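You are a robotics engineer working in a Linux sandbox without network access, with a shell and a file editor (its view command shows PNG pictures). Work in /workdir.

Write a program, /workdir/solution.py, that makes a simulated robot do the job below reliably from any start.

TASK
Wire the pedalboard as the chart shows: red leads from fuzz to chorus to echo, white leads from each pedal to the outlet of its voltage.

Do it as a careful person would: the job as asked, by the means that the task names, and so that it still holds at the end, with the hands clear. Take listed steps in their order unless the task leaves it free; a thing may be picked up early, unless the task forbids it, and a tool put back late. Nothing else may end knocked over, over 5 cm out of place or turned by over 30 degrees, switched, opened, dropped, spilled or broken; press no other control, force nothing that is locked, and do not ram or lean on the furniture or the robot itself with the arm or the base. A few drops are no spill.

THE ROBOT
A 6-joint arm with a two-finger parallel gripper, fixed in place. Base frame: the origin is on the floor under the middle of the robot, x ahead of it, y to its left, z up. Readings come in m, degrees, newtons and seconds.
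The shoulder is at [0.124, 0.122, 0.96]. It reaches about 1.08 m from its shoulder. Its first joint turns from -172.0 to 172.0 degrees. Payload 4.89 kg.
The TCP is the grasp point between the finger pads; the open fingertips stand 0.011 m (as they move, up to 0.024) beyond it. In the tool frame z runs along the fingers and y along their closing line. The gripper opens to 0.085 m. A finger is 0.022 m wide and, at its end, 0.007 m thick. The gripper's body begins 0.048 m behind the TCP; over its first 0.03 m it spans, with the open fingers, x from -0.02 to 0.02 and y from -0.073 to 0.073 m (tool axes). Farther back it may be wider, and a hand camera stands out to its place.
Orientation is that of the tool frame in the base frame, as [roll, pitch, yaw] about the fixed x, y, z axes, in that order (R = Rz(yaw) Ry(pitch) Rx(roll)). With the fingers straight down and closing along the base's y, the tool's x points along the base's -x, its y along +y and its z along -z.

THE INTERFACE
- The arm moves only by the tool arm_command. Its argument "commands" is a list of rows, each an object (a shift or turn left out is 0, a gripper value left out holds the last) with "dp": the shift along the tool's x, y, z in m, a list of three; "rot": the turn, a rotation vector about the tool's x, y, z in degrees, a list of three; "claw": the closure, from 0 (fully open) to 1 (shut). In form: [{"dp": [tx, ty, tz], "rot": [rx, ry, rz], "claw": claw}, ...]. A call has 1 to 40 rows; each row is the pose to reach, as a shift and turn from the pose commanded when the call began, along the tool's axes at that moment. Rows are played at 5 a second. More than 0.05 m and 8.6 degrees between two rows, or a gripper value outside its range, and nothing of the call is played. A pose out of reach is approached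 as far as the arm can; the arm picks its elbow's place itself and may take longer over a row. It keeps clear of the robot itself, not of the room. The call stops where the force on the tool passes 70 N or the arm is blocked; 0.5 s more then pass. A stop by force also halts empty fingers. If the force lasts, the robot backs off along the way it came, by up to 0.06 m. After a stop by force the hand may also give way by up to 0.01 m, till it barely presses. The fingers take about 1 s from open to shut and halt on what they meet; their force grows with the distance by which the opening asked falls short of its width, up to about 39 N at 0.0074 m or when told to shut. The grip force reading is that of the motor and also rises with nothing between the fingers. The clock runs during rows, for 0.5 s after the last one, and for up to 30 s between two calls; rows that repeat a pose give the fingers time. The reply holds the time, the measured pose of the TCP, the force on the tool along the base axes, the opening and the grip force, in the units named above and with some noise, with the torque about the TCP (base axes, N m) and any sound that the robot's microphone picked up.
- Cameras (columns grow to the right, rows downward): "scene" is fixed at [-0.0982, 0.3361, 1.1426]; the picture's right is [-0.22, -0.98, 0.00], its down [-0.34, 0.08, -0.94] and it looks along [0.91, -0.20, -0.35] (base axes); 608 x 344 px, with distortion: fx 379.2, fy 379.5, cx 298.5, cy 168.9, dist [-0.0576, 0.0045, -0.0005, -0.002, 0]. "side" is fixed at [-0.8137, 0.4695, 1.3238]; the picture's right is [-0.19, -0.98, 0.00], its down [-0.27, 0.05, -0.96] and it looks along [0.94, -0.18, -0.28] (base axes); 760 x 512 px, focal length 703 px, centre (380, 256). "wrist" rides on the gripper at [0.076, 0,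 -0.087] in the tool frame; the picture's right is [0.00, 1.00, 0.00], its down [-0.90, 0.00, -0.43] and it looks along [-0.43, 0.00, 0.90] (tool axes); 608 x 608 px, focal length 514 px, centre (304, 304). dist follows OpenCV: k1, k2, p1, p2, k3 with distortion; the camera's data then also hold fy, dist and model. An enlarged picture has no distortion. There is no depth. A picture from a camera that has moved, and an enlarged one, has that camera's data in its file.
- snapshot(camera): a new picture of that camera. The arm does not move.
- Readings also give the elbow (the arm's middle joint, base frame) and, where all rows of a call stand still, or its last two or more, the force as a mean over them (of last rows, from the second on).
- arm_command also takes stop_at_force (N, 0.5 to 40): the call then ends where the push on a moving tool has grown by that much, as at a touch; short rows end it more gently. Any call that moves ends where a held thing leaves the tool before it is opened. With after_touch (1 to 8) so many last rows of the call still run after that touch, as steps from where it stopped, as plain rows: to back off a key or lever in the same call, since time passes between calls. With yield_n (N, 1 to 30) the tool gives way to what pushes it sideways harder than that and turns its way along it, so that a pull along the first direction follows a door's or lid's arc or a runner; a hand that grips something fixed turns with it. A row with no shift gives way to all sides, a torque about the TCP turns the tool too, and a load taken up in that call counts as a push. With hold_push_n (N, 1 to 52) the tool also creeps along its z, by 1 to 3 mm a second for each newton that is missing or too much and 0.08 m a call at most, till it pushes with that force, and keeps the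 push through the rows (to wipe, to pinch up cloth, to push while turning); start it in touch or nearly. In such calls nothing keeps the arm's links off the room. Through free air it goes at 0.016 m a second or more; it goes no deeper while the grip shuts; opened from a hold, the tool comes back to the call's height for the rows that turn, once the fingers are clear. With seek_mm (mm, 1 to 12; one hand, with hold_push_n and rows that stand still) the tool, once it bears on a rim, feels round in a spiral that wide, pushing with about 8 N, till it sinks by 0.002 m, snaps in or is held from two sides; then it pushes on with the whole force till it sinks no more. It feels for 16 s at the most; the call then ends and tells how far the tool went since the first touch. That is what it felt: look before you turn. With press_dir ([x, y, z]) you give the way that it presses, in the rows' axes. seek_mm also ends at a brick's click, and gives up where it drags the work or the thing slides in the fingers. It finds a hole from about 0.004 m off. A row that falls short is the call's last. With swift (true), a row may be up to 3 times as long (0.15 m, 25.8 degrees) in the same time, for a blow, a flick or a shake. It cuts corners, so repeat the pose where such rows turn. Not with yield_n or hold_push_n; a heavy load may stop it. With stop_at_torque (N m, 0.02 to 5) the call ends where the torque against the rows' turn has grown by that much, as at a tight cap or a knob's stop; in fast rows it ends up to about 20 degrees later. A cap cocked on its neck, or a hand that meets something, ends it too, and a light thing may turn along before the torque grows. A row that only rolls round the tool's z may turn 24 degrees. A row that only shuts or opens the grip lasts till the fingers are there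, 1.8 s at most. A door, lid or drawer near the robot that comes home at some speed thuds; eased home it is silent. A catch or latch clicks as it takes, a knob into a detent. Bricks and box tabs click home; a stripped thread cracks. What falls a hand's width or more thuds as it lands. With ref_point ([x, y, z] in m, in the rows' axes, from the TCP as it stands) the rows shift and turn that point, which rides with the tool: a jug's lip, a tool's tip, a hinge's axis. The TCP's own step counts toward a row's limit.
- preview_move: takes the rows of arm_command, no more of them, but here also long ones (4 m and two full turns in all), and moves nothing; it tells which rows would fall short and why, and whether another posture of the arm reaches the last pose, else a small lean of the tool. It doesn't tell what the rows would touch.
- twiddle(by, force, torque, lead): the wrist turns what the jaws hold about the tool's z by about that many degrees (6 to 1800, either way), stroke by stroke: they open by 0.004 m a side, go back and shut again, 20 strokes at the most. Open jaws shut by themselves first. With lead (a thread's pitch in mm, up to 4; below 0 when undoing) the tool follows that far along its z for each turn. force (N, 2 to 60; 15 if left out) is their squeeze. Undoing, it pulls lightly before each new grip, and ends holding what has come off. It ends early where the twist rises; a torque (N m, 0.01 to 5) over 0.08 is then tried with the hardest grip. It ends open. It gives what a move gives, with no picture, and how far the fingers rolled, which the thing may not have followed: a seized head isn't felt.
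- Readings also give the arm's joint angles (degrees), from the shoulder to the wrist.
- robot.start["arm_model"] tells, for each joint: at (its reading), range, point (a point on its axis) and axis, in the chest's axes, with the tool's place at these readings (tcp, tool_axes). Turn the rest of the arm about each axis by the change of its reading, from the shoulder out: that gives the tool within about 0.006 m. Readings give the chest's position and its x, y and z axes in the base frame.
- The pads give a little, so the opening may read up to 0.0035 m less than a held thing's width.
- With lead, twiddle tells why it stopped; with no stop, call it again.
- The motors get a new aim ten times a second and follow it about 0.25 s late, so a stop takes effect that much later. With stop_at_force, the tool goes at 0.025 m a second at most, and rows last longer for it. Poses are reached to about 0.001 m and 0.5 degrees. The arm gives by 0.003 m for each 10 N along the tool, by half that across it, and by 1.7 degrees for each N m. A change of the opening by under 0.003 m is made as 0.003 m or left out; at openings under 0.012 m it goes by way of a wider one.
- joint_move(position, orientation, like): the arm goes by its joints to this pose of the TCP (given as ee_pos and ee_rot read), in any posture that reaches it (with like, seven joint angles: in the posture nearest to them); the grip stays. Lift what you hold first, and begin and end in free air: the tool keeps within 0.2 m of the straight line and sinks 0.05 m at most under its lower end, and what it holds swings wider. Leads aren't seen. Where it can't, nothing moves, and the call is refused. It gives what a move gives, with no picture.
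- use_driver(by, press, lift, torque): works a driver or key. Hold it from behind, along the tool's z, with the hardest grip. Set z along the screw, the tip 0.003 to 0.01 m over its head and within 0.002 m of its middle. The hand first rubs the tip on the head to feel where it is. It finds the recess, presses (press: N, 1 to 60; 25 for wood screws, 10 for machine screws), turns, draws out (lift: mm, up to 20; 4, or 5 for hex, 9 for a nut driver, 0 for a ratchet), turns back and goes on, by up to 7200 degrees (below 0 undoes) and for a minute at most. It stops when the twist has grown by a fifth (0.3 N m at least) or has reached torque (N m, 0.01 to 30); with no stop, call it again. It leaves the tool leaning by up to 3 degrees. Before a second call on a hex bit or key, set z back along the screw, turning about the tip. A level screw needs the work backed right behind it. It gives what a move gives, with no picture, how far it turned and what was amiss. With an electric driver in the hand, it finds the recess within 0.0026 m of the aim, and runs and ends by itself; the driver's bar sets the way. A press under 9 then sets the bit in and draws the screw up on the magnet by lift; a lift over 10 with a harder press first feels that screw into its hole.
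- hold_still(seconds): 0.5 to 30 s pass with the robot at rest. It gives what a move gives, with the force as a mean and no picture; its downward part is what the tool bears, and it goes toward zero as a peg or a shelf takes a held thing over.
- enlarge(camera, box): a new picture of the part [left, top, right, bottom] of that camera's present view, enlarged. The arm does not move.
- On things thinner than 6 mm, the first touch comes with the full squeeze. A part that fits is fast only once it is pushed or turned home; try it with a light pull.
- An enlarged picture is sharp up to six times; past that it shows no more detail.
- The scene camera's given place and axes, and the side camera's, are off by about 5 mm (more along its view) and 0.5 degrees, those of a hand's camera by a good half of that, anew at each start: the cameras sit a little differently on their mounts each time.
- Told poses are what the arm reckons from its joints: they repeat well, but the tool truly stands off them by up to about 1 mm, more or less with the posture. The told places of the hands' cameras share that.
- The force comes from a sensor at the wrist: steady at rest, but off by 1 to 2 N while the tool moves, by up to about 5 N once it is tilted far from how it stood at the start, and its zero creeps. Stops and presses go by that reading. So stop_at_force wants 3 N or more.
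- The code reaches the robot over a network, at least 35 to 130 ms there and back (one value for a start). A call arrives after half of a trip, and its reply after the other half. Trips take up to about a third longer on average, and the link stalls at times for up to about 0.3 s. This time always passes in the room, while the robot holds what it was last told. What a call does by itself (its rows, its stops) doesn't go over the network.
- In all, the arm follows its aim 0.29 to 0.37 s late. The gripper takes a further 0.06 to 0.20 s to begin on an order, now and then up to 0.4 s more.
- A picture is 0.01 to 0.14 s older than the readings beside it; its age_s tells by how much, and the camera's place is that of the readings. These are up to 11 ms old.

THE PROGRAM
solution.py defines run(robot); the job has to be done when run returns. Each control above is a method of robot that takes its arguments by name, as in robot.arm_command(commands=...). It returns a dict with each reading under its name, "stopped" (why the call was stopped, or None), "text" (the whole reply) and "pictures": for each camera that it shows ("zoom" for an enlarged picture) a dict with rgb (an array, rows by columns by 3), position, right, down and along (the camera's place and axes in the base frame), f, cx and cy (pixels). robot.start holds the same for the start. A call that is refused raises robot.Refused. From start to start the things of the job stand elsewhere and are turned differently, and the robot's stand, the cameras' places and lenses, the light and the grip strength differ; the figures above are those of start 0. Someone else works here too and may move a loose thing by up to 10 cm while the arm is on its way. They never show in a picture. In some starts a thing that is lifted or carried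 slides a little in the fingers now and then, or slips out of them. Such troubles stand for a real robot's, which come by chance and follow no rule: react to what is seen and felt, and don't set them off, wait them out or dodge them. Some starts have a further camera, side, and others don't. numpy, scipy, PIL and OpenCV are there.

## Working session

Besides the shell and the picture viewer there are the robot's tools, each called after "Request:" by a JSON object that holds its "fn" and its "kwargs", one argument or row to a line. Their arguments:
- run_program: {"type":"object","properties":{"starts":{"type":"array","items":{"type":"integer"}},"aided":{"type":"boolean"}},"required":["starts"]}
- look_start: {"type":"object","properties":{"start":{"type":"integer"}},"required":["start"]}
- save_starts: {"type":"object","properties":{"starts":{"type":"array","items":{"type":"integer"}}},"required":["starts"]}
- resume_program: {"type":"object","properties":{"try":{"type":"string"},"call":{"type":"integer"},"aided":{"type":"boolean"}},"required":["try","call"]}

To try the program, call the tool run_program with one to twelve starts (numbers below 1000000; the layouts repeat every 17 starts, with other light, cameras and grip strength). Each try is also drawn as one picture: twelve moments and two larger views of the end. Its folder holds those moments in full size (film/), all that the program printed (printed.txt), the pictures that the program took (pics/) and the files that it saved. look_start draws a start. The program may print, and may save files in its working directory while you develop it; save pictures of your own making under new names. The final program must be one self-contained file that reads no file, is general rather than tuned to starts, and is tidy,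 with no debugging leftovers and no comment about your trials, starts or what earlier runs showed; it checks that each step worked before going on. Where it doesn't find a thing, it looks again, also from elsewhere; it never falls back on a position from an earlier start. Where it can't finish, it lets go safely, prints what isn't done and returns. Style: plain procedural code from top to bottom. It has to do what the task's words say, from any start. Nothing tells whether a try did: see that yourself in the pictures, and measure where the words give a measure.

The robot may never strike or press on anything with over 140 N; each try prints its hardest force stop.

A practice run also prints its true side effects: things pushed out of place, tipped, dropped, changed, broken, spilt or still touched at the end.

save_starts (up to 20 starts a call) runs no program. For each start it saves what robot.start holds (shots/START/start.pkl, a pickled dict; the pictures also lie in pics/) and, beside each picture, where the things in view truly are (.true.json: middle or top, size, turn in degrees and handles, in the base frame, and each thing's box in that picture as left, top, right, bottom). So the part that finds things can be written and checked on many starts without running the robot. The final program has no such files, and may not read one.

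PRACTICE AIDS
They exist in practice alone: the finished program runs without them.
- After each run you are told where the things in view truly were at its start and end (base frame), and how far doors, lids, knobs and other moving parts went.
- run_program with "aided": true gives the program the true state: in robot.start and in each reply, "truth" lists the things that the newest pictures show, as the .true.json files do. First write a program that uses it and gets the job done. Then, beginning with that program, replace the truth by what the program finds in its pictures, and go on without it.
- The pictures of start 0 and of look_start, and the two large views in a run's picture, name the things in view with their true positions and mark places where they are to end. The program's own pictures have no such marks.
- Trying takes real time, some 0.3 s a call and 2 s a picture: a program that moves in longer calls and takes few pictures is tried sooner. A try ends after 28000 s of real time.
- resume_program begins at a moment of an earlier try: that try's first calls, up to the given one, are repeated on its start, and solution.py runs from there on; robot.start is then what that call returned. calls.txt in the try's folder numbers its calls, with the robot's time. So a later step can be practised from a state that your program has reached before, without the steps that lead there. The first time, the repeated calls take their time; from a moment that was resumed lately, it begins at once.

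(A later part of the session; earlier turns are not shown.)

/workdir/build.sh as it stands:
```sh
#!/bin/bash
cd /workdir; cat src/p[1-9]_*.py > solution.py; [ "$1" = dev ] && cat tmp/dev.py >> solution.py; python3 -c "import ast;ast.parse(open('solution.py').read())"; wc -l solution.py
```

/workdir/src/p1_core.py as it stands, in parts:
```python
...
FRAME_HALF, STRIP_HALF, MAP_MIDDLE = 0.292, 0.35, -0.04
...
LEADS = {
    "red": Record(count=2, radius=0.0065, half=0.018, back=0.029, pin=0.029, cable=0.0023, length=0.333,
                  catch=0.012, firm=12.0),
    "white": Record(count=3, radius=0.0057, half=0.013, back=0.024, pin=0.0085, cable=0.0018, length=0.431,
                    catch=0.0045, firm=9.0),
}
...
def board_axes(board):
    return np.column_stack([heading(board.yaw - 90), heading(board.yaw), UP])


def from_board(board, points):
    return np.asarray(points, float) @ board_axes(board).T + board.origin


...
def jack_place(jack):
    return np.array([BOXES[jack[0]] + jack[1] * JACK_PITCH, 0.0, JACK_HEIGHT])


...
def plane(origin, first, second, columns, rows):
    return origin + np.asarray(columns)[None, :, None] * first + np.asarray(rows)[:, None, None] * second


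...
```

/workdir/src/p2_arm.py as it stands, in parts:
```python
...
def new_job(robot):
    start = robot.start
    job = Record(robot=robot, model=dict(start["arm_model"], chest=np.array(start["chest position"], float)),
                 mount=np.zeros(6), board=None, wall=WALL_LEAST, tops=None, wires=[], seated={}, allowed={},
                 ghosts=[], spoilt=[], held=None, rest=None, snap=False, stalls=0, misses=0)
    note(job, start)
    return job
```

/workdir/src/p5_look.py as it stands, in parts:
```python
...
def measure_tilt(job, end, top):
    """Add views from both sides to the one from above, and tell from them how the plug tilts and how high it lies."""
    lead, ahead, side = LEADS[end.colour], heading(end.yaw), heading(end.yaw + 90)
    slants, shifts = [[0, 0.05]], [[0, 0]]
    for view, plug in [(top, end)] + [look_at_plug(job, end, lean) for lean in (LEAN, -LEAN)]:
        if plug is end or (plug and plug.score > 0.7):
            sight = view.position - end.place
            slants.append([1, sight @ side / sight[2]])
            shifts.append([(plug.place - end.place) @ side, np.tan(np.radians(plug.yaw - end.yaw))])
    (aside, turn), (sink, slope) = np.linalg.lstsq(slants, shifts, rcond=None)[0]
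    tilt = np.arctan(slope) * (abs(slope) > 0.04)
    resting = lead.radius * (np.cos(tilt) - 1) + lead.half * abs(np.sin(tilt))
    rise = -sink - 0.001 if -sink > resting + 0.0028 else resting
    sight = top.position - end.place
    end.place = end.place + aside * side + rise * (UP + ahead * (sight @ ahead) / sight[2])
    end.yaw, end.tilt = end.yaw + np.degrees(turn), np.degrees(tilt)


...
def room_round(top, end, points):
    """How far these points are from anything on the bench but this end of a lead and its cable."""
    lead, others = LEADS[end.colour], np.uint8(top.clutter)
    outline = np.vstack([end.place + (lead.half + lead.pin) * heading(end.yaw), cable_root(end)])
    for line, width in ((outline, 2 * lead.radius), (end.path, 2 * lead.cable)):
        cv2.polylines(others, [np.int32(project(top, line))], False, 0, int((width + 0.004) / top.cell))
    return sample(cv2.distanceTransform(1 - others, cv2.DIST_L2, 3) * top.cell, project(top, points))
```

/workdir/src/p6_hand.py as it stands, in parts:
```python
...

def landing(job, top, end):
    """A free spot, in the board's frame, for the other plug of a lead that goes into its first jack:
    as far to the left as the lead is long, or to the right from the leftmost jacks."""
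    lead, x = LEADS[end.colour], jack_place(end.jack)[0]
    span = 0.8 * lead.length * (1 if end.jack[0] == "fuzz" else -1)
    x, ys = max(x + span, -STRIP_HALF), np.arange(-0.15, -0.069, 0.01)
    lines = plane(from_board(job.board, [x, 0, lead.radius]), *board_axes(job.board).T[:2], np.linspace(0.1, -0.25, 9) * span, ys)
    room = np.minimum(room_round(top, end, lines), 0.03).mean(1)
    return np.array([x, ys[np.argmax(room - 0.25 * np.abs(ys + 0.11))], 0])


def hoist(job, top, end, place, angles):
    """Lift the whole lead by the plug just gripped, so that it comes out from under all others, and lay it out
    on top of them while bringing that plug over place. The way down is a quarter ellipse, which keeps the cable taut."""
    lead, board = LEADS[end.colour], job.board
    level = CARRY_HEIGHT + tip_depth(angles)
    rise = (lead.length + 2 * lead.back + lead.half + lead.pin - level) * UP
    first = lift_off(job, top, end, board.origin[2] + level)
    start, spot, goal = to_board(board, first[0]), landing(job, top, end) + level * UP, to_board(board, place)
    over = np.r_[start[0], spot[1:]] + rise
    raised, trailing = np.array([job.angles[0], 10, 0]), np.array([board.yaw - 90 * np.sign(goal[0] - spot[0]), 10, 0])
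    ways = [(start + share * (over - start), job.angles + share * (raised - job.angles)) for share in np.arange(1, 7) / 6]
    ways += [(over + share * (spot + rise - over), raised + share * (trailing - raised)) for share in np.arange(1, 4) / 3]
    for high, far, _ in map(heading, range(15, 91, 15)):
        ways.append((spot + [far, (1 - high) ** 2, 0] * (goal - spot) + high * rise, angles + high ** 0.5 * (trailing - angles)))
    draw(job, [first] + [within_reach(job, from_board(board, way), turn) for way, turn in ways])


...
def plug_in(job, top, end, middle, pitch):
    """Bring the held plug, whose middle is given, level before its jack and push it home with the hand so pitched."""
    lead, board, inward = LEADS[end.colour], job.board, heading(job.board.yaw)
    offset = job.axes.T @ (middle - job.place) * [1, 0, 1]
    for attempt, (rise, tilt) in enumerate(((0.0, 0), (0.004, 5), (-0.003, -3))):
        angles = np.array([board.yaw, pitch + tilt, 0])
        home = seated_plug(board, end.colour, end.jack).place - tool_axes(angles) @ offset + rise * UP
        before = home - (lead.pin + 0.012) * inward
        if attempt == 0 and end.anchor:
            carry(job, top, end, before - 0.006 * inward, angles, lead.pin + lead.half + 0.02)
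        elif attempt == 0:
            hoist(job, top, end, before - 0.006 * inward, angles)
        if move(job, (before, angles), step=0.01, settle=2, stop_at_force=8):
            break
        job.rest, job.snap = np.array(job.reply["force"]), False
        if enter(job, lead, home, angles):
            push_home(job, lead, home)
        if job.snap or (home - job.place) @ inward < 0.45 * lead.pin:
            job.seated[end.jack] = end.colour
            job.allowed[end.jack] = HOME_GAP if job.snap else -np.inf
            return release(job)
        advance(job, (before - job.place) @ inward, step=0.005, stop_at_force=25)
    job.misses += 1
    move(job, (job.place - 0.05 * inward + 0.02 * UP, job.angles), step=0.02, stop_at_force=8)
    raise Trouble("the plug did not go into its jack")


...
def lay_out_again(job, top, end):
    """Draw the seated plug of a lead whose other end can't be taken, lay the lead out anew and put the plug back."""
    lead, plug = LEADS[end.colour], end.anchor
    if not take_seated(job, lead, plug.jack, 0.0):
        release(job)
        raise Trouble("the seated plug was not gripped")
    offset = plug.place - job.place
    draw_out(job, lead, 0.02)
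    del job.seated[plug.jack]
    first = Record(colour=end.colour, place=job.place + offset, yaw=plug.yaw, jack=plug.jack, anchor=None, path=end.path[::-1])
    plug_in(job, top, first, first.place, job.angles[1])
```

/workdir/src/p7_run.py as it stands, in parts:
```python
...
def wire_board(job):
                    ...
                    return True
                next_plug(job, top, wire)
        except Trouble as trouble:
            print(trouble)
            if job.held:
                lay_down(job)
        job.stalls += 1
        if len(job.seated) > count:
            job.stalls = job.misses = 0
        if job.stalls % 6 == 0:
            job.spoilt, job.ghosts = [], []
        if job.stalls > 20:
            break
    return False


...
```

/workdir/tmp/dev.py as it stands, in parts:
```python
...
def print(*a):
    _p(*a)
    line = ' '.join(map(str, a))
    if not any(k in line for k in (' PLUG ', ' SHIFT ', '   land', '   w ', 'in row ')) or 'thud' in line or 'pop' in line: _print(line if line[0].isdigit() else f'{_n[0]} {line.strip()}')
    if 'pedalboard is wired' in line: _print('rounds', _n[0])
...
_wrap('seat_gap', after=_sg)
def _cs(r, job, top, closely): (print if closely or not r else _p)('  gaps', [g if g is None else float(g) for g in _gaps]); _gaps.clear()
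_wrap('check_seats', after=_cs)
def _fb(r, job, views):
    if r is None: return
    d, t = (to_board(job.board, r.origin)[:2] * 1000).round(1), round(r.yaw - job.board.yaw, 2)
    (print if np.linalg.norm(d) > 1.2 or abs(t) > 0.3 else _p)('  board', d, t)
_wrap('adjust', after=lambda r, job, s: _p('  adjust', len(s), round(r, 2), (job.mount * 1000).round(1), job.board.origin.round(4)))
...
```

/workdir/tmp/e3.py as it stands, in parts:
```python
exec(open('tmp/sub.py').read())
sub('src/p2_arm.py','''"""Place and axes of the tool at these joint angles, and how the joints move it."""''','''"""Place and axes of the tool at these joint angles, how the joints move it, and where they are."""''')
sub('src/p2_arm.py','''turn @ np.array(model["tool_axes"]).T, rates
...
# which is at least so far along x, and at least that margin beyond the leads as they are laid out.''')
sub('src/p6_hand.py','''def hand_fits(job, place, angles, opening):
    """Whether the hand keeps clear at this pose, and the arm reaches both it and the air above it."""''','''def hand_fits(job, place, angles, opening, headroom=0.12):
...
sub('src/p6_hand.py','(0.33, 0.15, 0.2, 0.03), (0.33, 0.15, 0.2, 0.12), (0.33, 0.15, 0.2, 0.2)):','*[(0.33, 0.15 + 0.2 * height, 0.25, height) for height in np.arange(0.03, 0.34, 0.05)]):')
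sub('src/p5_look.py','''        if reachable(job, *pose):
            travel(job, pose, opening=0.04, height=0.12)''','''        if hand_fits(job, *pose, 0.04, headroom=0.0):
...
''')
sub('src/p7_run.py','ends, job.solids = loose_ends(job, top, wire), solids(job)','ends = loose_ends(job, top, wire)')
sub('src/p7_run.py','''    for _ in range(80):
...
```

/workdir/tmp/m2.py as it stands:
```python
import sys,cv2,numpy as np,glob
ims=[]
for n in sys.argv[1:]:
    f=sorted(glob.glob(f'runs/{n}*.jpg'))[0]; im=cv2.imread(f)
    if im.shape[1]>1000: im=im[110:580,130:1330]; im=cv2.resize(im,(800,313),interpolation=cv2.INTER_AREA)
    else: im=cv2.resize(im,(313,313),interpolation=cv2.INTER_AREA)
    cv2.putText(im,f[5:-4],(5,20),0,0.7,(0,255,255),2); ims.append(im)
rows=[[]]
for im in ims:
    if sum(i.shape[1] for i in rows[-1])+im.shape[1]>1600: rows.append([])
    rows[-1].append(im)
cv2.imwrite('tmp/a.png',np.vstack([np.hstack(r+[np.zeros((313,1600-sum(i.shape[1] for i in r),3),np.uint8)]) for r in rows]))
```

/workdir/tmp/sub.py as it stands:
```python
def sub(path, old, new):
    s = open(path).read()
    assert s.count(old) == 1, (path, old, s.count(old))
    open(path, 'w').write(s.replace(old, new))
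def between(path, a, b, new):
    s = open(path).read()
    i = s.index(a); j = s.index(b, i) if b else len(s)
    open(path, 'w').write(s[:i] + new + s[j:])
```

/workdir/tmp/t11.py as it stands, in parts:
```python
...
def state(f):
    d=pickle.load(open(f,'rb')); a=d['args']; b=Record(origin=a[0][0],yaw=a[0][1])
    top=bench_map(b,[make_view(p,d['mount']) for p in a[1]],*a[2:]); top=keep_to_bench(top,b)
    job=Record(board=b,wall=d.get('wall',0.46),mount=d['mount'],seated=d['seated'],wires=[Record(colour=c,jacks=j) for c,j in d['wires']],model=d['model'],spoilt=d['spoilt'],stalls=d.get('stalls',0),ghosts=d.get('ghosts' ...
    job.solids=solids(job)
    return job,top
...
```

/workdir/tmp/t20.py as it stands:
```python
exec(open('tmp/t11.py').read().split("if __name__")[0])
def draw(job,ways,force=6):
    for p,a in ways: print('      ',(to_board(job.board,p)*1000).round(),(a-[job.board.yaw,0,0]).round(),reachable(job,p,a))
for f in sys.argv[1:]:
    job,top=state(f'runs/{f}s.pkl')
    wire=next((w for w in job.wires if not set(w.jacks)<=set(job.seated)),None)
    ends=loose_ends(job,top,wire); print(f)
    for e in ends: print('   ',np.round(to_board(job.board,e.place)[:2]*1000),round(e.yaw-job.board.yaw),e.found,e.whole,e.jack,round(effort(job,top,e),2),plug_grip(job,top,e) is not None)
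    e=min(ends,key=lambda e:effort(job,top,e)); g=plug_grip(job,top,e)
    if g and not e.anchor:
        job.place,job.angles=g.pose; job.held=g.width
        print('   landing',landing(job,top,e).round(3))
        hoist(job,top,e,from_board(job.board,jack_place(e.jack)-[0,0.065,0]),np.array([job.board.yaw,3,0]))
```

```bash
cd /workdir; cat > tmp/t23.py <<'E'
import re,glob,sys,numpy as np,collections
G=collections.defaultdict(list)
for f in sorted(glob.glob(f'runs/{sys.argv[1]}_*/moves.txt')):
    L=open(f).read().split('\n'); rnd=0
    for i,l in enumerate(L):
        m=re.match(r'(\d+) PLUG (.*)',l)
        if m: rnd=m[1]; plug=m[2]
        if re.match(r'\d+ SHIFT',l): rnd=0
        m=re.match(r'  INHAND (\w+) (\w+) \[(.*?)\] \[(.*?)\] (\d+) (\[.*?\]) \[(.*?)\] ([\d.]+)',l)
        if m and rnd:
            c,t=np.array(m[3].split(),float),np.array(m[4].split(),float)
            res=[x for x in L[i:i+25] if x.startswith('    at')][:1]
            k=next((j for j in range(i,len(L)) if L[j].startswith('---')),len(L))
            seek=any('first' in x or 'ch: [' in x for x in L[i:k])
            G[m[1],m[2]].append(f"{f[14:16]}/{rnd}:{int(m[5])-90:+d},z{c[2]-64:+.0f}{'S' if seek else ''}{'!' if res and 'NO' in res[0] else ''}{'t' if 'tilt' in plug else ''}")
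for k,v in G.items(): print(k,' '.join(v))
E
python3 tmp/t23.py 024; grep -v "^[0-9.]* \[" runs/024_start53/moves.txt | sed -n '/round 1 /,/round 9 /p' | grep -v "ends\|board\|gaps\|lift" | cut -c1-130
```

```text
('red', 'first') 53/1:+0,z-0S 53/3:+3,z+1St 53/4:+1,z-1S!t 53/7:+1,z-1St 53/10:+0,z-1S 54/1:-2,z+0S! 54/6:+0,z+0S 55/1:+0,z-1S 55/3:+0,z+0S 56/1:+8,z-2S! 56/3:+1,z-1S 56/7:+6,z-1S! 56/9:+2,z-1S 57/1:+0,z-1S! 57/4:+0,z-1S 58/1:+0,z-0S 58/3:+1,z-0S 60/1:+0,z+1S 60/4:+0,z+1S 61/2:+5,z+1S! 61/5:+0,z-1S 63/1:+9,z+2S! 63/6:+0,z-0S
('red', 'second') 53/9:+0,z-0 53/11:+0,z+1t 54/4:-1,z+0! 54/7:-1,z+0! 55/2:-1,z+0 55/5:+1,z+1t 56/6:+0,z-1 56/11:+3,z+0! 57/3:+0,z+0 57/6:+0,z+1t 58/2:+0,z+1t 58/4:+0,z+1t 60/3:-1,z+1 60/6:+1,z+2t 61/4:+0,z-1 61/7:+0,z-0 63/3:+0,z-0! 63/8:+0,z+2t
('white', 'first') 53/12:+0,z-1S 53/15:+0,z-1S 53/17:+3,z-0S 54/9:+0,z-1S 54/14:+1,z-1S 54/16:+0,z-1S 55/6:+1,z-2S 55/8:+1,z-1S 55/10:+0,z-2S 56/13:+4,z+0S 56/17:+0,z-1S 56/19:+4,z-2S 57/7:+3,z+1S 57/9:+3,z+0St 57/11:+4,z-1S 57/14:+0,z-1S 58/5:+0,z-1S 58/8:+0,z-1S 58/10:+0,z-1S 60/7:+0,z-1S 60/9:+0,z+0S 60/11:+0,z+0S 61/8:+0,z-0S 61/11:+2,z-2S 61/13:+1,z-1S 63/9:+0,z-1S 63/12:+0,z-1S 63/14:+0,z-1S
('white', 'second') 53/14:-2,z-1S 53/16:+0,z-1 53/18:+0,z-1 54/13:+1,z+1St 54/15:+1,z-1 54/17:-1,z-2 55/7:+0,z+0 55/9:+0,z-2 55/11:+1,z-2 56/16:+0,z-1S 56/18:+0,z-1 56/20:+0,z-1S 57/10:+1,z+0St 57/12:+0,z-2 57/15:+4,z-1S 58/7:+0,z+1t 58/9:+0,z-1 58/11:+0,z-0 60/8:+0,z+0t 60/10:+0,z+0 60/12:+1,z+0 61/10:+0,z-1S 61/12:+0,z-1 61/14:-4,z-2S!t 61/16:-4,z-2St 63/11:+1,z+1t 63/13:+0,z-1 63/15:-3,z-1S!t 63/17:+0,z-1S
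--- round 1 t=38.5
   bench -0.2 width 0.0124 33.0
1 PLUG -303 -66 91 > chorus -1 m 155
   land [-231. -110.]
  INHAND red first [ 33.9 -56.6  63.7] [ 34.2 -64.4  82.2] 90 [0.797, 0.81] [42.9  3.1  0.4] 32.8
    at 2.5 [0.4 0.1] SNAP Fmax 14
--- round 2 t=143.2
2 SHIFT red -170 -129 29
   w 13  -170 -129 [72.  0.  0.] > -240 -88 72
the fingers met something over the bench
--- round 3 t=160.6
3 SHIFT red -171 -129 30
3 REPLUG ('chorus', -1) True
     176.0 35 -39 59 w 0.0124 ['heard: pop'] 
3 PLUG 35 -68 0 > chorus -1 m 0 tilt 0 z 41
   land [-231. -110.]
  INHAND red first [ 34.5 -54.4  64.7] [ 35.  -65.6  82.9] 93 [0.797, 0.813] [43.4  2.8  0.3] 32.9
     239.7 36 -35 58 w 0.0124 [] in row 15: the force on the tool changed b
    at 0.1 [ 0.4 -0.1] SNAP Fmax 15
--- round 4 t=257.6
4 SHIFT red -163 -128 39
4 REPLUG ('chorus', -1) True
     273.5 35 -39 59 w 0.0124 ['heard: pop'] 
4 PLUG 35 -67 0 > chorus -1 m 0 tilt 0 z 41
   land [-231. -110.]
  INHAND red first [ 33.8 -53.8  62.7] [ 33.8 -66.1  81.4] 91 [0.796, 0.81] [43.3  2.9  0.3] 33.0
     339.3 36 -31 59 w 0.0124 [] in row 7: the force on the tool changed by
    at -11.9 [ 0.5 -0.4] NO SNAP Fmax 8
--- round 5 t=350.6
5 PRESS ('chorus', -1) 0.00923174407967187
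    at 1.2 [ 0.  -0.1] SNAP Fmax 12
--- round 6 t=383.5
6 SHIFT red -180 -120 47
   w 13  -180 -120 [90.  0.  0.] > -255 -88 90
   bench 2.8 width 0.0127 33.1
     400.2 -181 -120 53 w 0.0 [] in row 2: the held thing left the tool; th
the fingers do not hold what they should
--- round 7 t=410.5
7 SHIFT red -183 -121 47
7 REPLUG ('chorus', -1) True
     426.2 35 -39 59 w 0.0124 ['heard: pop'] 
7 PLUG 35 -67 0 > chorus -1 m 0 tilt 0 z 41
   land [-231. -110.]
  INHAND red first [ 33.1 -54.5  62.7] [ 34.  -66.1  81.7] 91 [0.797, 0.81] [43.2  3.   0.2] 32.3
    at 0.5 [0.6 0.1] SNAP Fmax 17
--- round 8 t=509.2
8 SHIFT red -189 -120 47
   w 13  -189 -120 [90.  0.  0.] > -255 -75 90
   bench 2.7 width 0.0127 33.0
  INHAND red second [-262.1  -68.7   59.7] [-255.3  -74.4   81. ] 89 [0.792, 0.808] [90.4 -0.   0. ] 32.6
--- round 9 t=549.6
```

```bash
cd /workdir && python3 tmp/m2.py 024_start53/02s 024_start53/02c 024_start53/04s 024_start53/04c 024_start53/06s 024_start53/06c 024_start57/08s 024_start57/08c
```

```text
(no output)
```

View /workdir/tmp/a.png

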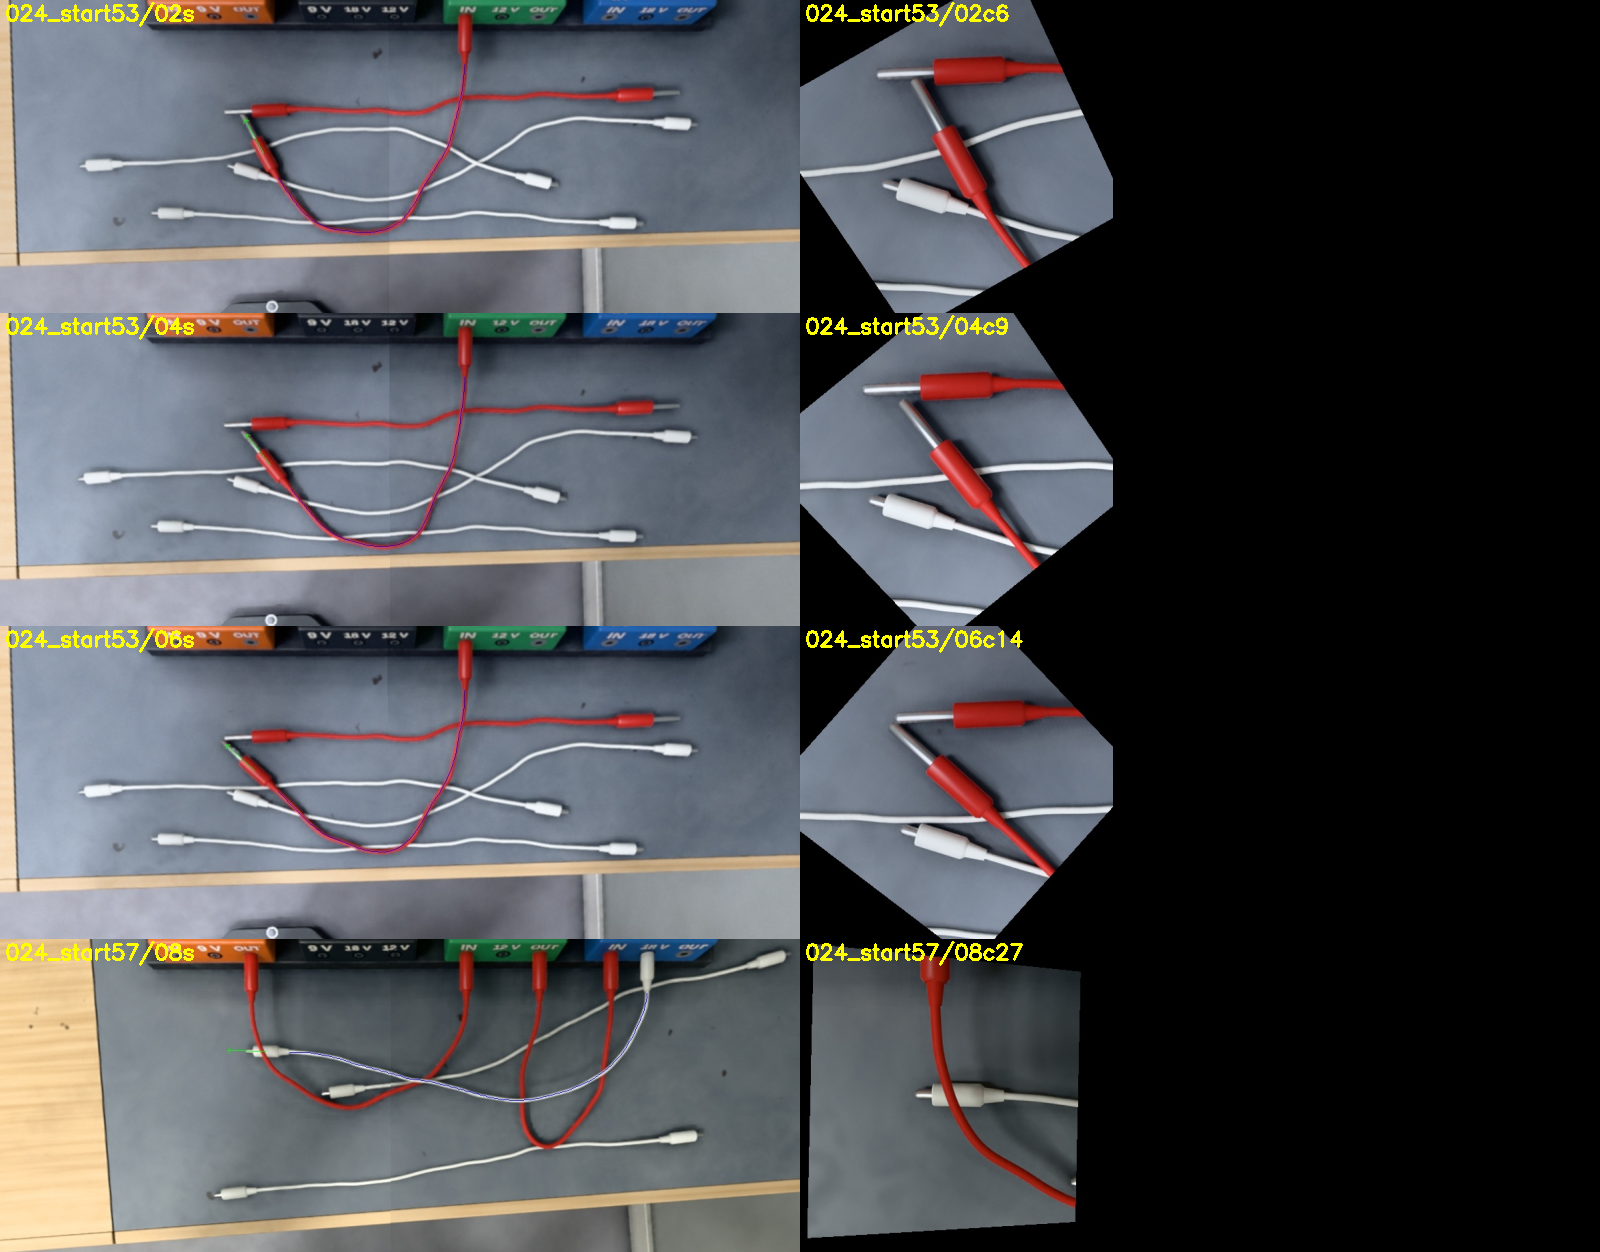

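```bash
cd /workdir && for f in runs/024_*/moves.txt; do awk -v f=${f:14:2} '/ PLUG /{p=$0} / SHIFT /{p=""} /INHAND/{ if(p ~ /tilt/ && p !~ /z 41/) {split($0,a,"]"); split(a[3],b," "); print f, p, "| true", b[1]-90}}' $f; done; grep -v "^[0-9.]* \[" runs/024_start63/moves.txt | sed -n '/round 15 /,/round 18 /p' | cut -c1-150 | grep -v "ends\|board"; sed -n '/round 15 /,/round 17 /p' runs/024_start63/moves.txt | grep "^[0-9.]* \[-21[0-9]" | cut -c1-140
```

```text
53 11 PLUG -37 -87 32 > chorus 1 m 152 tilt 7.0 z 9 | true 0
54 13 PLUG -78 -75 55 > supply 0 m 26 tilt 17.4 z 9 | true 1
55 5 PLUG -60 -87 54 > chorus 1 m 154 tilt 3.4 z 8 | true 1
57 6 PLUG -45 -76 40 > chorus 1 m 152 tilt 5.6 z 8 | true 0
57 10 PLUG -82 -93 58 > supply 0 m 144 tilt 6.9 z 7 | true 1
58 2 PLUG -178 -128 54 > fuzz 1 m 155 tilt 5.5 z 8 | true 0
58 4 PLUG -26 -93 31 > chorus 1 m 152 tilt 4.8 z 8 | true 0
58 7 PLUG -105 -89 60 > supply 0 m 23 tilt 4.0 z 7 | true 0
60 6 PLUG -89 -87 60 > chorus 1 m 153 tilt 4.4 z 8 | true 1
60 8 PLUG -91 -95 69 > supply 0 m 154 tilt 7.3 z 7 | true 0
61 14 PLUG -461 -142 70 > fuzz 0 m 130 tilt -4.6 z 7 | true -4
61 16 PLUG -212 -62 -9 > fuzz 0 m 137 tilt -2.8 z 6 | true -4
63 8 PLUG -107 -77 69 > chorus 1 m 157 tilt 3.5 z 8 | true 0
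63 11 PLUG -133 -86 74 > supply 0 m 153 tilt 5.0 z 7 | true 1
63 15 PLUG -331 -117 52 > fuzz 0 m 125 tilt -3.2 z 6 | true -3
--- round 15 t=1031.9
  gaps [-1.4, 0.7, 0.6, 0.6, -0.7, 0.4, -1.3, -2.6, -0.4]
   bench -0.1 width 0.0112 29.7
15 PLUG -331 -117 52 > fuzz 0 m 125 tilt -3.2 z 6
   lift 0
  INHAND white second [-213.3  -40.9   62.9] [-213.   -44.    82.9] 87 [0.794, 0.811] [48.9  3.   0.2] 29.4
     1076.0 -213 -25 62 w 0.0112 [] in row 10: the force on the tool changed b
     1084.1 -213 -19 63 w 0.0112 ['ch: [0.0031, 0.0041, 0.0019]'] in row 10: it sank and bears again, or is 
    at -1.6 [-0.3  2.7] NO SNAP Fmax 23
--- round 16 t=1101.4
16 PRESS ('fuzz', 0) 0.005555464018018524
    at -2.1 [-0.2  0.7] NO SNAP Fmax 23
the plug does not snap in
--- round 17 t=1140.8
  gaps [5.6, 5.6, 5.7, -2.0, 0.5, 0.6, -0.0, -0.9, 0.5, -0.9, -1.7, 0.5]
   bench -0.2 width 0.0112 30.0
17 PLUG -215 -62 -6 > fuzz 0 m 101
   lift 0
  INHAND white second [-212.4  -39.9   62.9] [-212.7  -49.8   82.8] 90 [0.795, 0.811] [49.3  3.2  0.2] 30.0
     1177.7 -213 -32 60 w 0.0112 [] in row 10: the force on the tool changed b
     1188.2 -214 -26 60 w 0.0112 ['h: [0.0022, 0.0031, -0.0001]'] in row 10: it sank and bears again, or is 
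    at 2.1 [-1.  -0.3] SNAP Fmax 10
--- round 18 t=1205.4
1071.3 [-213.   -44.    82.9] [48.9  3.   0.2] F[-0.5 -0.7  0. ] w0.0112 [] 
1073.4 [-213.5  -38.    60.6] [48.6  2.9 -0.1] F[-0.9 -0.3 -0.4] w0.0112 [] 
1076.0 [-213.2  -25.1   61.6] [48.6  3.  -0.1] F[-0.5 -0.7  0.5] w0.0112 [] stopped in row 10: the force on the tool changed by as much as w
1084.1 [-213.4  -19.2   63.3] [48.4 -2.4 -0.5] F[-0.1 -0.6 -0.2] w0.0112 ['the tool went since the first touch: [0.0031, 0.0041, 0.0019]'] s
1086.4 [-213.4  -18.9   63.6] [48.4 -3.3 -0.6] F[  0.1 -16.2   3.4] w0.0112 [] 
1088.0 [-213.4  -18.8   63.7] [48.4 -3.5 -0.5] F[ -1.3 -19.9   4.4] w0.0112 [] 
1089.5 [-213.4  -18.6   63.7] [48.4 -3.7 -0.5] F[ -0.7 -22.3   4.8] w0.0112 [] 
1090.5 [-213.3  -19.    63.5] [48.5 -2.9 -0.5] F[-1.5 -8.3  3.4] w0.0112 [] 
1092.4 [-213.4  -19.    63.5] [48.5 -2.9 -0.5] F[-0.8  0.3 -0.1] w0.0221 [] 
1095.1 [-213.5  -17.7  113.1] [48.5 -2.4 -0.3] F[-0.9 -0.2  0.2] w0.0221 [] 
1096.1 [-213.5  -17.7  150.3] [48.5 -2.3 -0.4] F[-0.7 -0.3 -0.4] w0.0221 [] 
1105.4 [-213.7   24.2  202.6] [48.7 -8.2  0.2] F[0.1 0.1 0.6] w0.0403 [] 
1113.8 [-212.5  -25.5  100.4] [48.7  2.8 -0.1] F[-0.6 -0.2  0.7] w0.0224 [] 
1117.2 [-212.5  -24.3   59.3] [48.7  2.8 -0.1] F[-0.7 -0.4  0.5] w0.0224 [] 
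1119.1 [-212.8  -24.4   59.3] [48.7  3.2  0. ] F[-1.7 -0.   0.1] w0.0112 [] 
1121.8 [-213.   -21.    59.9] [48.7  2.3  0.1] F[-2.   5.4 -0.4] w0.0112 [] stopped in row 11: the force on the tool changed by as much as w
1122.7 [-213.  -21.   60.] [48.7  2.2  0.1] F[-1.3  0.6  0.3] w0.0112 [] 
1125.6 [-212.8  -41.    59.5] [48.7  2.2  0.1] F[-0.7 -0.1  0. ] w0.0112 [] 
1127.5 [-213.3  -69.1   59.6] [48.7  2.2  0.1] F[-1.1  0.4 -0.1] w0.0112 [] 
1129.9 [-213.   -69.2   26.6] [48.7  2.2  0.1] F[-0.9  0.3  0.5] w0.0112 [] stopped in row 7: the force on the tool changed by as much as wa
1131.7 [-213.   -69.2   26.6] [48.7  2.2  0.1] F[-0.8  0.1  0.1] w0.0221 [] 
1134.4 [-213.4  -69.6   76.6] [48.7  2.2  0.1] F[-0.7 -0.3 -0.4] w0.0221 [] 
1135.5 [-213.3  -69.6  150. ] [48.7  2.3  0. ] F[-0.3  0.2 -0.7] w0.0221 [] 
```

```bash
cd /workdir && ls runs/024_start63/1[56]c*.jpg runs/024_start61/1[45]c*.jpg; python3 tmp/m2.py $(ls runs/024_start63/1[56][ch]*.jpg runs/024_start61/14[ch]*.jpg | sed 's/runs.//; s/.jpg//')
```

```text
runs/024_start61/14c45.jpg
runs/024_start61/14c46.jpg
runs/024_start61/14c47.jpg
runs/024_start61/15c49.jpg
runs/024_start61/15c50.jpg
runs/024_start61/15c51.jpg
runs/024_start63/15c50.jpg
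runs/024_start63/15c51.jpg
runs/024_start63/15c52.jpg
runs/024_start63/16c54.jpg
runs/024_start63/16c55.jpg
runs/024_start63/16c56.jpg
```

View /workdir/tmp/a.png

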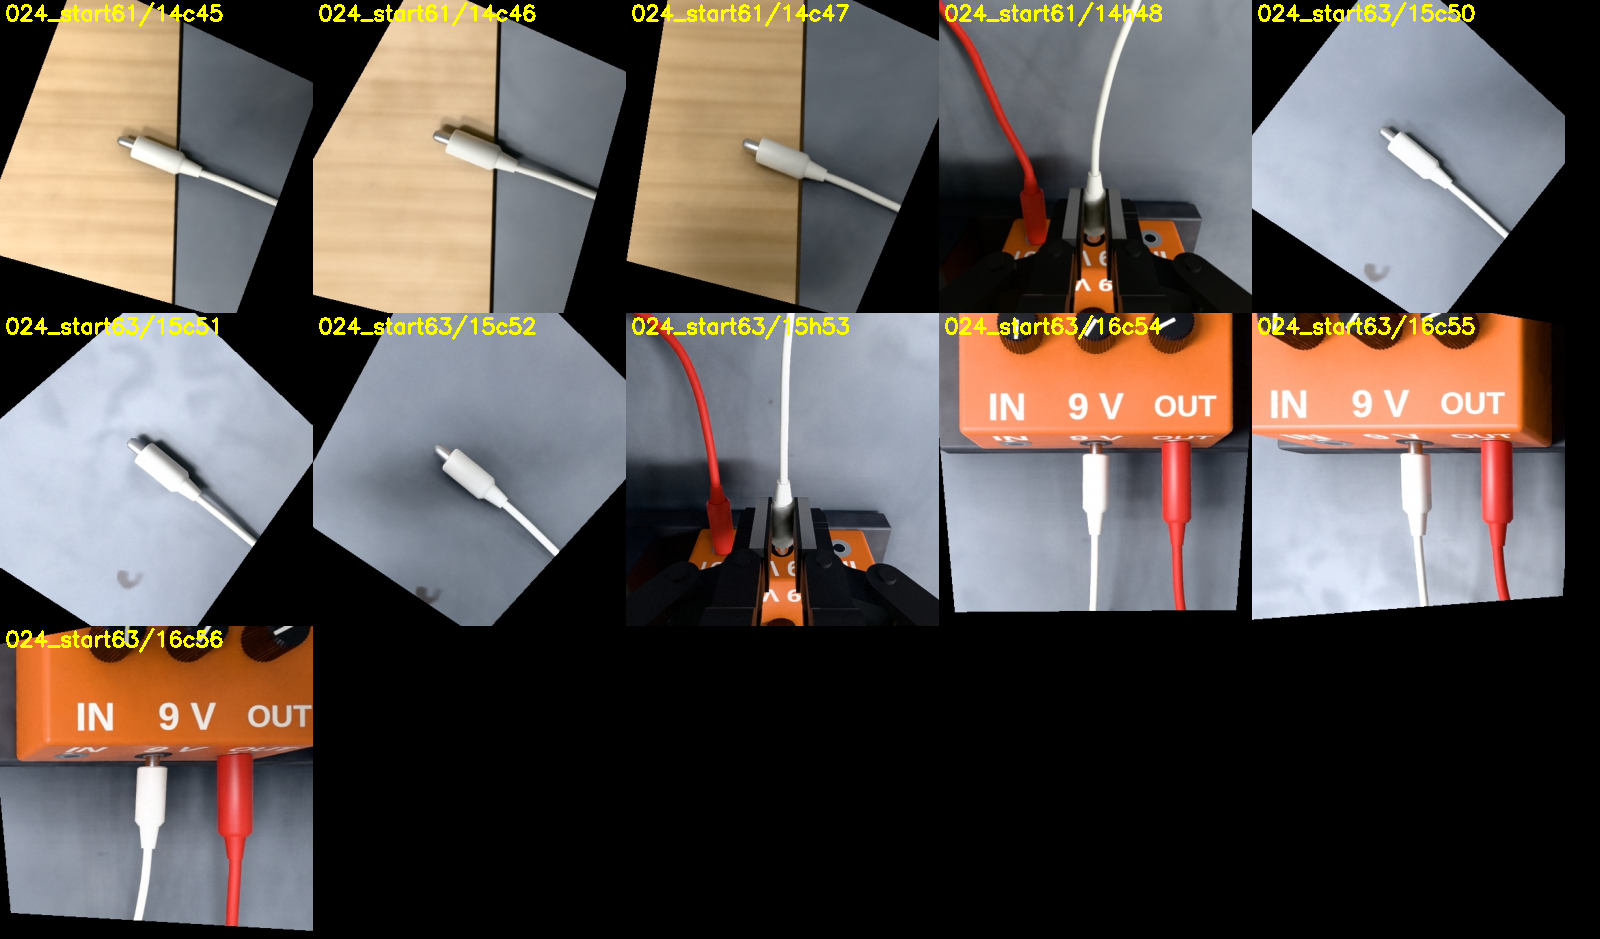

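```bash
cd /workdir && python3 - <<'E'
import re,glob
for f in sorted(glob.glob('runs/02[34]_*/moves.txt')):
    L=[l for l in open(f).read().split('\n')]
    for i,l in enumerate(L):
        if 'since the first' in l and l[0].isdigit():
            prev=next(x for x in L[i-1::-1] if re.match(r'[\d.]+ \[',x))
            g=lambda s:[list(map(float,x.split())) for x in re.findall(r'\[([-\d. ]+)\]',s)[:2]]
            a,b=g(prev),g(l); res=next(x for x in L[i:] if x.startswith('    at') or x.startswith('---'))
            print(f[5:16],re.search(r'w0.0(\d+)',l)[1],'d',[round(q-p,1) for p,q in zip(a[0],b[0])],'turn',[round(q-p,1) for p,q in zip(a[1],b[1])],'snap' if 'snap' in l else '',res.strip())
E
```

```text
023_start45 125 d [0.8, 10.6, -3.8] turn [0.2, -2.2, 0.2]  at -12.9 [ 0.8 -3. ] NO SNAP Fmax 2
023_start45 113 d [-0.1, 5.9, 0.6] turn [0.4, -1.9, 0.2]  at 3.9 [ 0.7 -0.9] SNAP Fmax 12
023_start47 112 d [0.7, 4.9, 1.0] turn [0.9, -2.3, 0.8]  at 2.4 [1.7 2.4] SNAP Fmax 17
023_start47 112 d [0.8, 7.0, 0.7] turn [-1.0, -1.5, 3.1] snap at 0.2 [1.9 1.2] SNAP Fmax 11
023_start50 111 d [0.8, 4.9, -0.4] turn [0.3, -2.2, 0.1]  at 1.4 [0.1 0.7] SNAP Fmax 10
023_start50 111 d [-0.4, 7.9, 0.2] turn [-1.4, -2.0, -0.2] snap at 1.4 [-0.8  0.1] SNAP Fmax 12
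023_start51 113 d [-0.2, 2.4, 0.4] turn [0.1, -0.9, -0.1]  at 0.4 [-0.7  0.5] SNAP Fmax 13
023_start51 113 d [0.4, 3.4, 0.9] turn [0.3, -1.2, 0.3]  at 0.8 [-0.4  0.6] SNAP Fmax 11
023_start51 117 d [0.1, 6.0, 0.5] turn [0.1, -1.5, 0.4]  at 0.3 [-0.7  1.8] SNAP Fmax 12
023_start52 115 d [0.0, 6.3, 0.5] turn [-0.1, -2.5, -0.3]  at 2.2 [0.  1.1] SNAP Fmax 16
024_start53 112 d [0.2, 6.1, 0.4] turn [0.6, -1.5, -1.2]  at 3.0 [0.3 0.6] SNAP Fmax 13
024_start53 112 d [-0.2, 5.8, 0.4] turn [0.4, -2.1, -1.7]  at 3.1 [ 0.1 -0.8] SNAP Fmax 10
024_start54 112 d [0.9, 6.2, 1.1] turn [0.6, -2.4, 2.2]  at 1.5 [0.6 1.1] SNAP Fmax 10
024_start56 124 d [1.9, 0.6, 0.3] turn [0.2, -0.1, 0.4]  at -11.0 [-0.3  4.6] NO SNAP Fmax 3
024_start56 124 d [0.2, 10.6, 3.9] turn [-0.2, -1.2, -0.2]  at -11.0 [-0.3  4.6] NO SNAP Fmax 3
024_start56 127 d [0.0, 11.1, -1.8] turn [0.4, -2.9, 0.2]  at -10.9 [ 0.1 -1. ] NO SNAP Fmax 2
024_start56 112 d [0.5, 5.7, 1.0] turn [0.2, -1.9, 0.5]  at 1.4 [0.6 1.2] SNAP Fmax 10
024_start56 112 d [0.6, 5.2, 0.7] turn [0.4, -1.9, 0.5]  at 2.1 [0.3 1.2] SNAP Fmax 11
024_start56 112 d [0.7, 6.6, -1.3] turn [-0.3, -2.1, 3.8]  at 2.2 [ 1.1 -0.8] SNAP Fmax 12
024_start57 111 d [-0.1, 4.7, 0.4] turn [-0.5, -1.0, 0.3]  at 2.3 [-0.4 -1.5] SNAP Fmax 10
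024_start57 111 d [-1.8, 7.5, 1.2] turn [-2.9, -2.2, -1.2] snap at 0.9 [-1.9  0.7] SNAP Fmax 12
024_start57 111 d [-0.3, 6.2, 0.3] turn [0.2, -1.2, 0.9]  at 2.0 [-0.   0.4] SNAP Fmax 11
024_start57 111 d [-0.5, 5.6, 0.3] turn [-0.7, -0.7, -0.8]  at 2.4 [-0.8 -1.3] SNAP Fmax 12
024_start57 111 d [0.0, 5.1, 0.4] turn [0.4, -0.9, 0.4]  at 1.6 [-0.1 -0. ] SNAP Fmax 11
024_start61 123 d [0.7, 10.6, 0.2] turn [0.4, -1.3, 0.1]  at -10.9 [ 0.6 -1.5] NO SNAP Fmax 3
024_start61 112 d [0.3, 4.0, 1.0] turn [0.3, -1.5, 0.0]  at 2.0 [0.1 1.1] SNAP Fmax 10
024_start61 112 d [0.3, 5.0, 3.3] turn [0.4, -1.4, 0.7]  at -2.5 [0.8 3.5] NO SNAP Fmax 2
024_start61 112 d [-0.7, 4.8, 0.5] turn [0.4, -1.1, -3.0]  at 2.4 [-0.9  0.8] SNAP Fmax 10
024_start63 125 d [-1.6, 14.7, -2.5] turn [-0.6, -2.4, -1.7]  at -8.2 [-1.2 -2.3] NO SNAP Fmax 3
024_start63 112 d [-0.2, 5.9, 1.7] turn [-0.2, -5.4, -0.4]  at -1.6 [-0.3  2.7] NO SNAP Fmax 23
024_start63 112 d [-0.3, 5.9, 0.1] turn [0.6, -1.3, -2.7]  at 2.1 [-1.  -0.3] SNAP Fmax 10
```

```bash
cd /workdir && python3 - <<'E'
exec(open('tmp/sub.py').read())
P='src/p6_hand.py'
sub(P,'((0.0, 0), (0.004, 5), (-0.003, -3))','((0.0, 0), (0.001, -7), (0.003, 4))')
between(P,'def landing(','def hoist(','''def landing(job, top, end):
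    """A free spot, in the board's frame, for the other plug of a lead that goes into its first jack: out to the left,
    or to the right from the leftmost box. Each time that the lead is laid out again, it is sought elsewhere."""
    lead, again = LEADS[end.colour], job.relays
    span = (0.8 + 0.12 * (again % 2)) * lead.length * (1 if end.jack[0] == "fuzz" else -1)
    x = max(jack_place(end.jack)[0] + span, -STRIP_HALF)
    asides = np.arange(-0.04, 0.041, 0.01) / (1 + 2 * again)
    ys = -0.11 + 0.035 * np.sin(2 * again) + asides
    lines = plane(from_board(job.board, [x, 0, lead.radius]), *board_axes(job.board).T[:2], np.linspace(0.1, -0.25, 9) * span, ys)
    room = np.minimum(room_round(top, end, lines), 0.03).mean(1)
    return np.array([x, ys[np.argmax(room - 0.25 * np.abs(asides))], 0])


''')
sub(P,'''    del job.seated[plug.jack]
''','''    del job.seated[plug.jack]
    job.relays += 1
''')
sub('src/p2_arm.py','stalls=0, misses=0)','stalls=0, misses=0, relays=0)')
sub('src/p7_run.py','job.stalls = job.misses = 0','job.stalls = job.misses = job.relays = 0')
sub('src/p5_look.py','(abs(slope) > 0.04)','(not -0.11 < slope < 0.04)')
sub('tmp/t11.py',"stalls=d.get('stalls',0),","stalls=d.get('stalls',0),relays=0,")
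sub('tmp/dev.py',"""('' PLUG '',""".replace("''","'"),"""('PRESS', '    at', ' PLUG ',""")
sub('tmp/dev.py',"(print if closely or not r else _p)('  gaps'","(print if closely else _p)('  gaps'")
sub('tmp/dev.py',"(print if np.linalg.norm(d) > 1.2 or abs(t) > 0.3 else _p)","(print if np.linalg.norm(d) > 2.5 or abs(t) > 0.6 else _p)")
sub('tmp/dev.py',"or 'thud' in line or 'pop' in line:","or 'thud' in line:")
E
./build.sh dev; python3 tmp/t20.py 024_start53/01 | tail -18
```

```text
1416 solution.py
    [217. -66.] -87 True True ('chorus', -1) 0.34 True
   landing [-0.231 -0.11   0.   ]
       [-305.  -65.   83.] [91.  3.  0.] True
       [-305.  -73.  142.] [91.  4.  0.] True
       [-305.  -80.  201.] [91.  5.  0.] True
       [-305.  -88.  260.] [91.  6.  0.] True
       [-305.  -95.  320.] [91.  8.  0.] True
       [-305. -103.  379.] [91.  9.  0.] True
       [-305. -110.  438.] [91. 10.  0.] True
       [-281. -110.  438.] [31. 10.  0.] True
       [-256. -110.  438.] [-30.  10.   0.] True
       [-231. -110.  438.] [-90.  10.   0.] True
       [-162. -110.  426.] [-88.  10.   0.] True
       [ -98. -109.  390.] [-84.  10.   0.] True
       [ -43. -106.  334.] [-76.   9.   0.] True
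       [ -1. -99. 260.] [-64.   8.   0.] True
       [ 26. -85. 175.] [-46.   7.   0.] True
       [ 35. -65.  83.] [-0.  3.  0.] True
```

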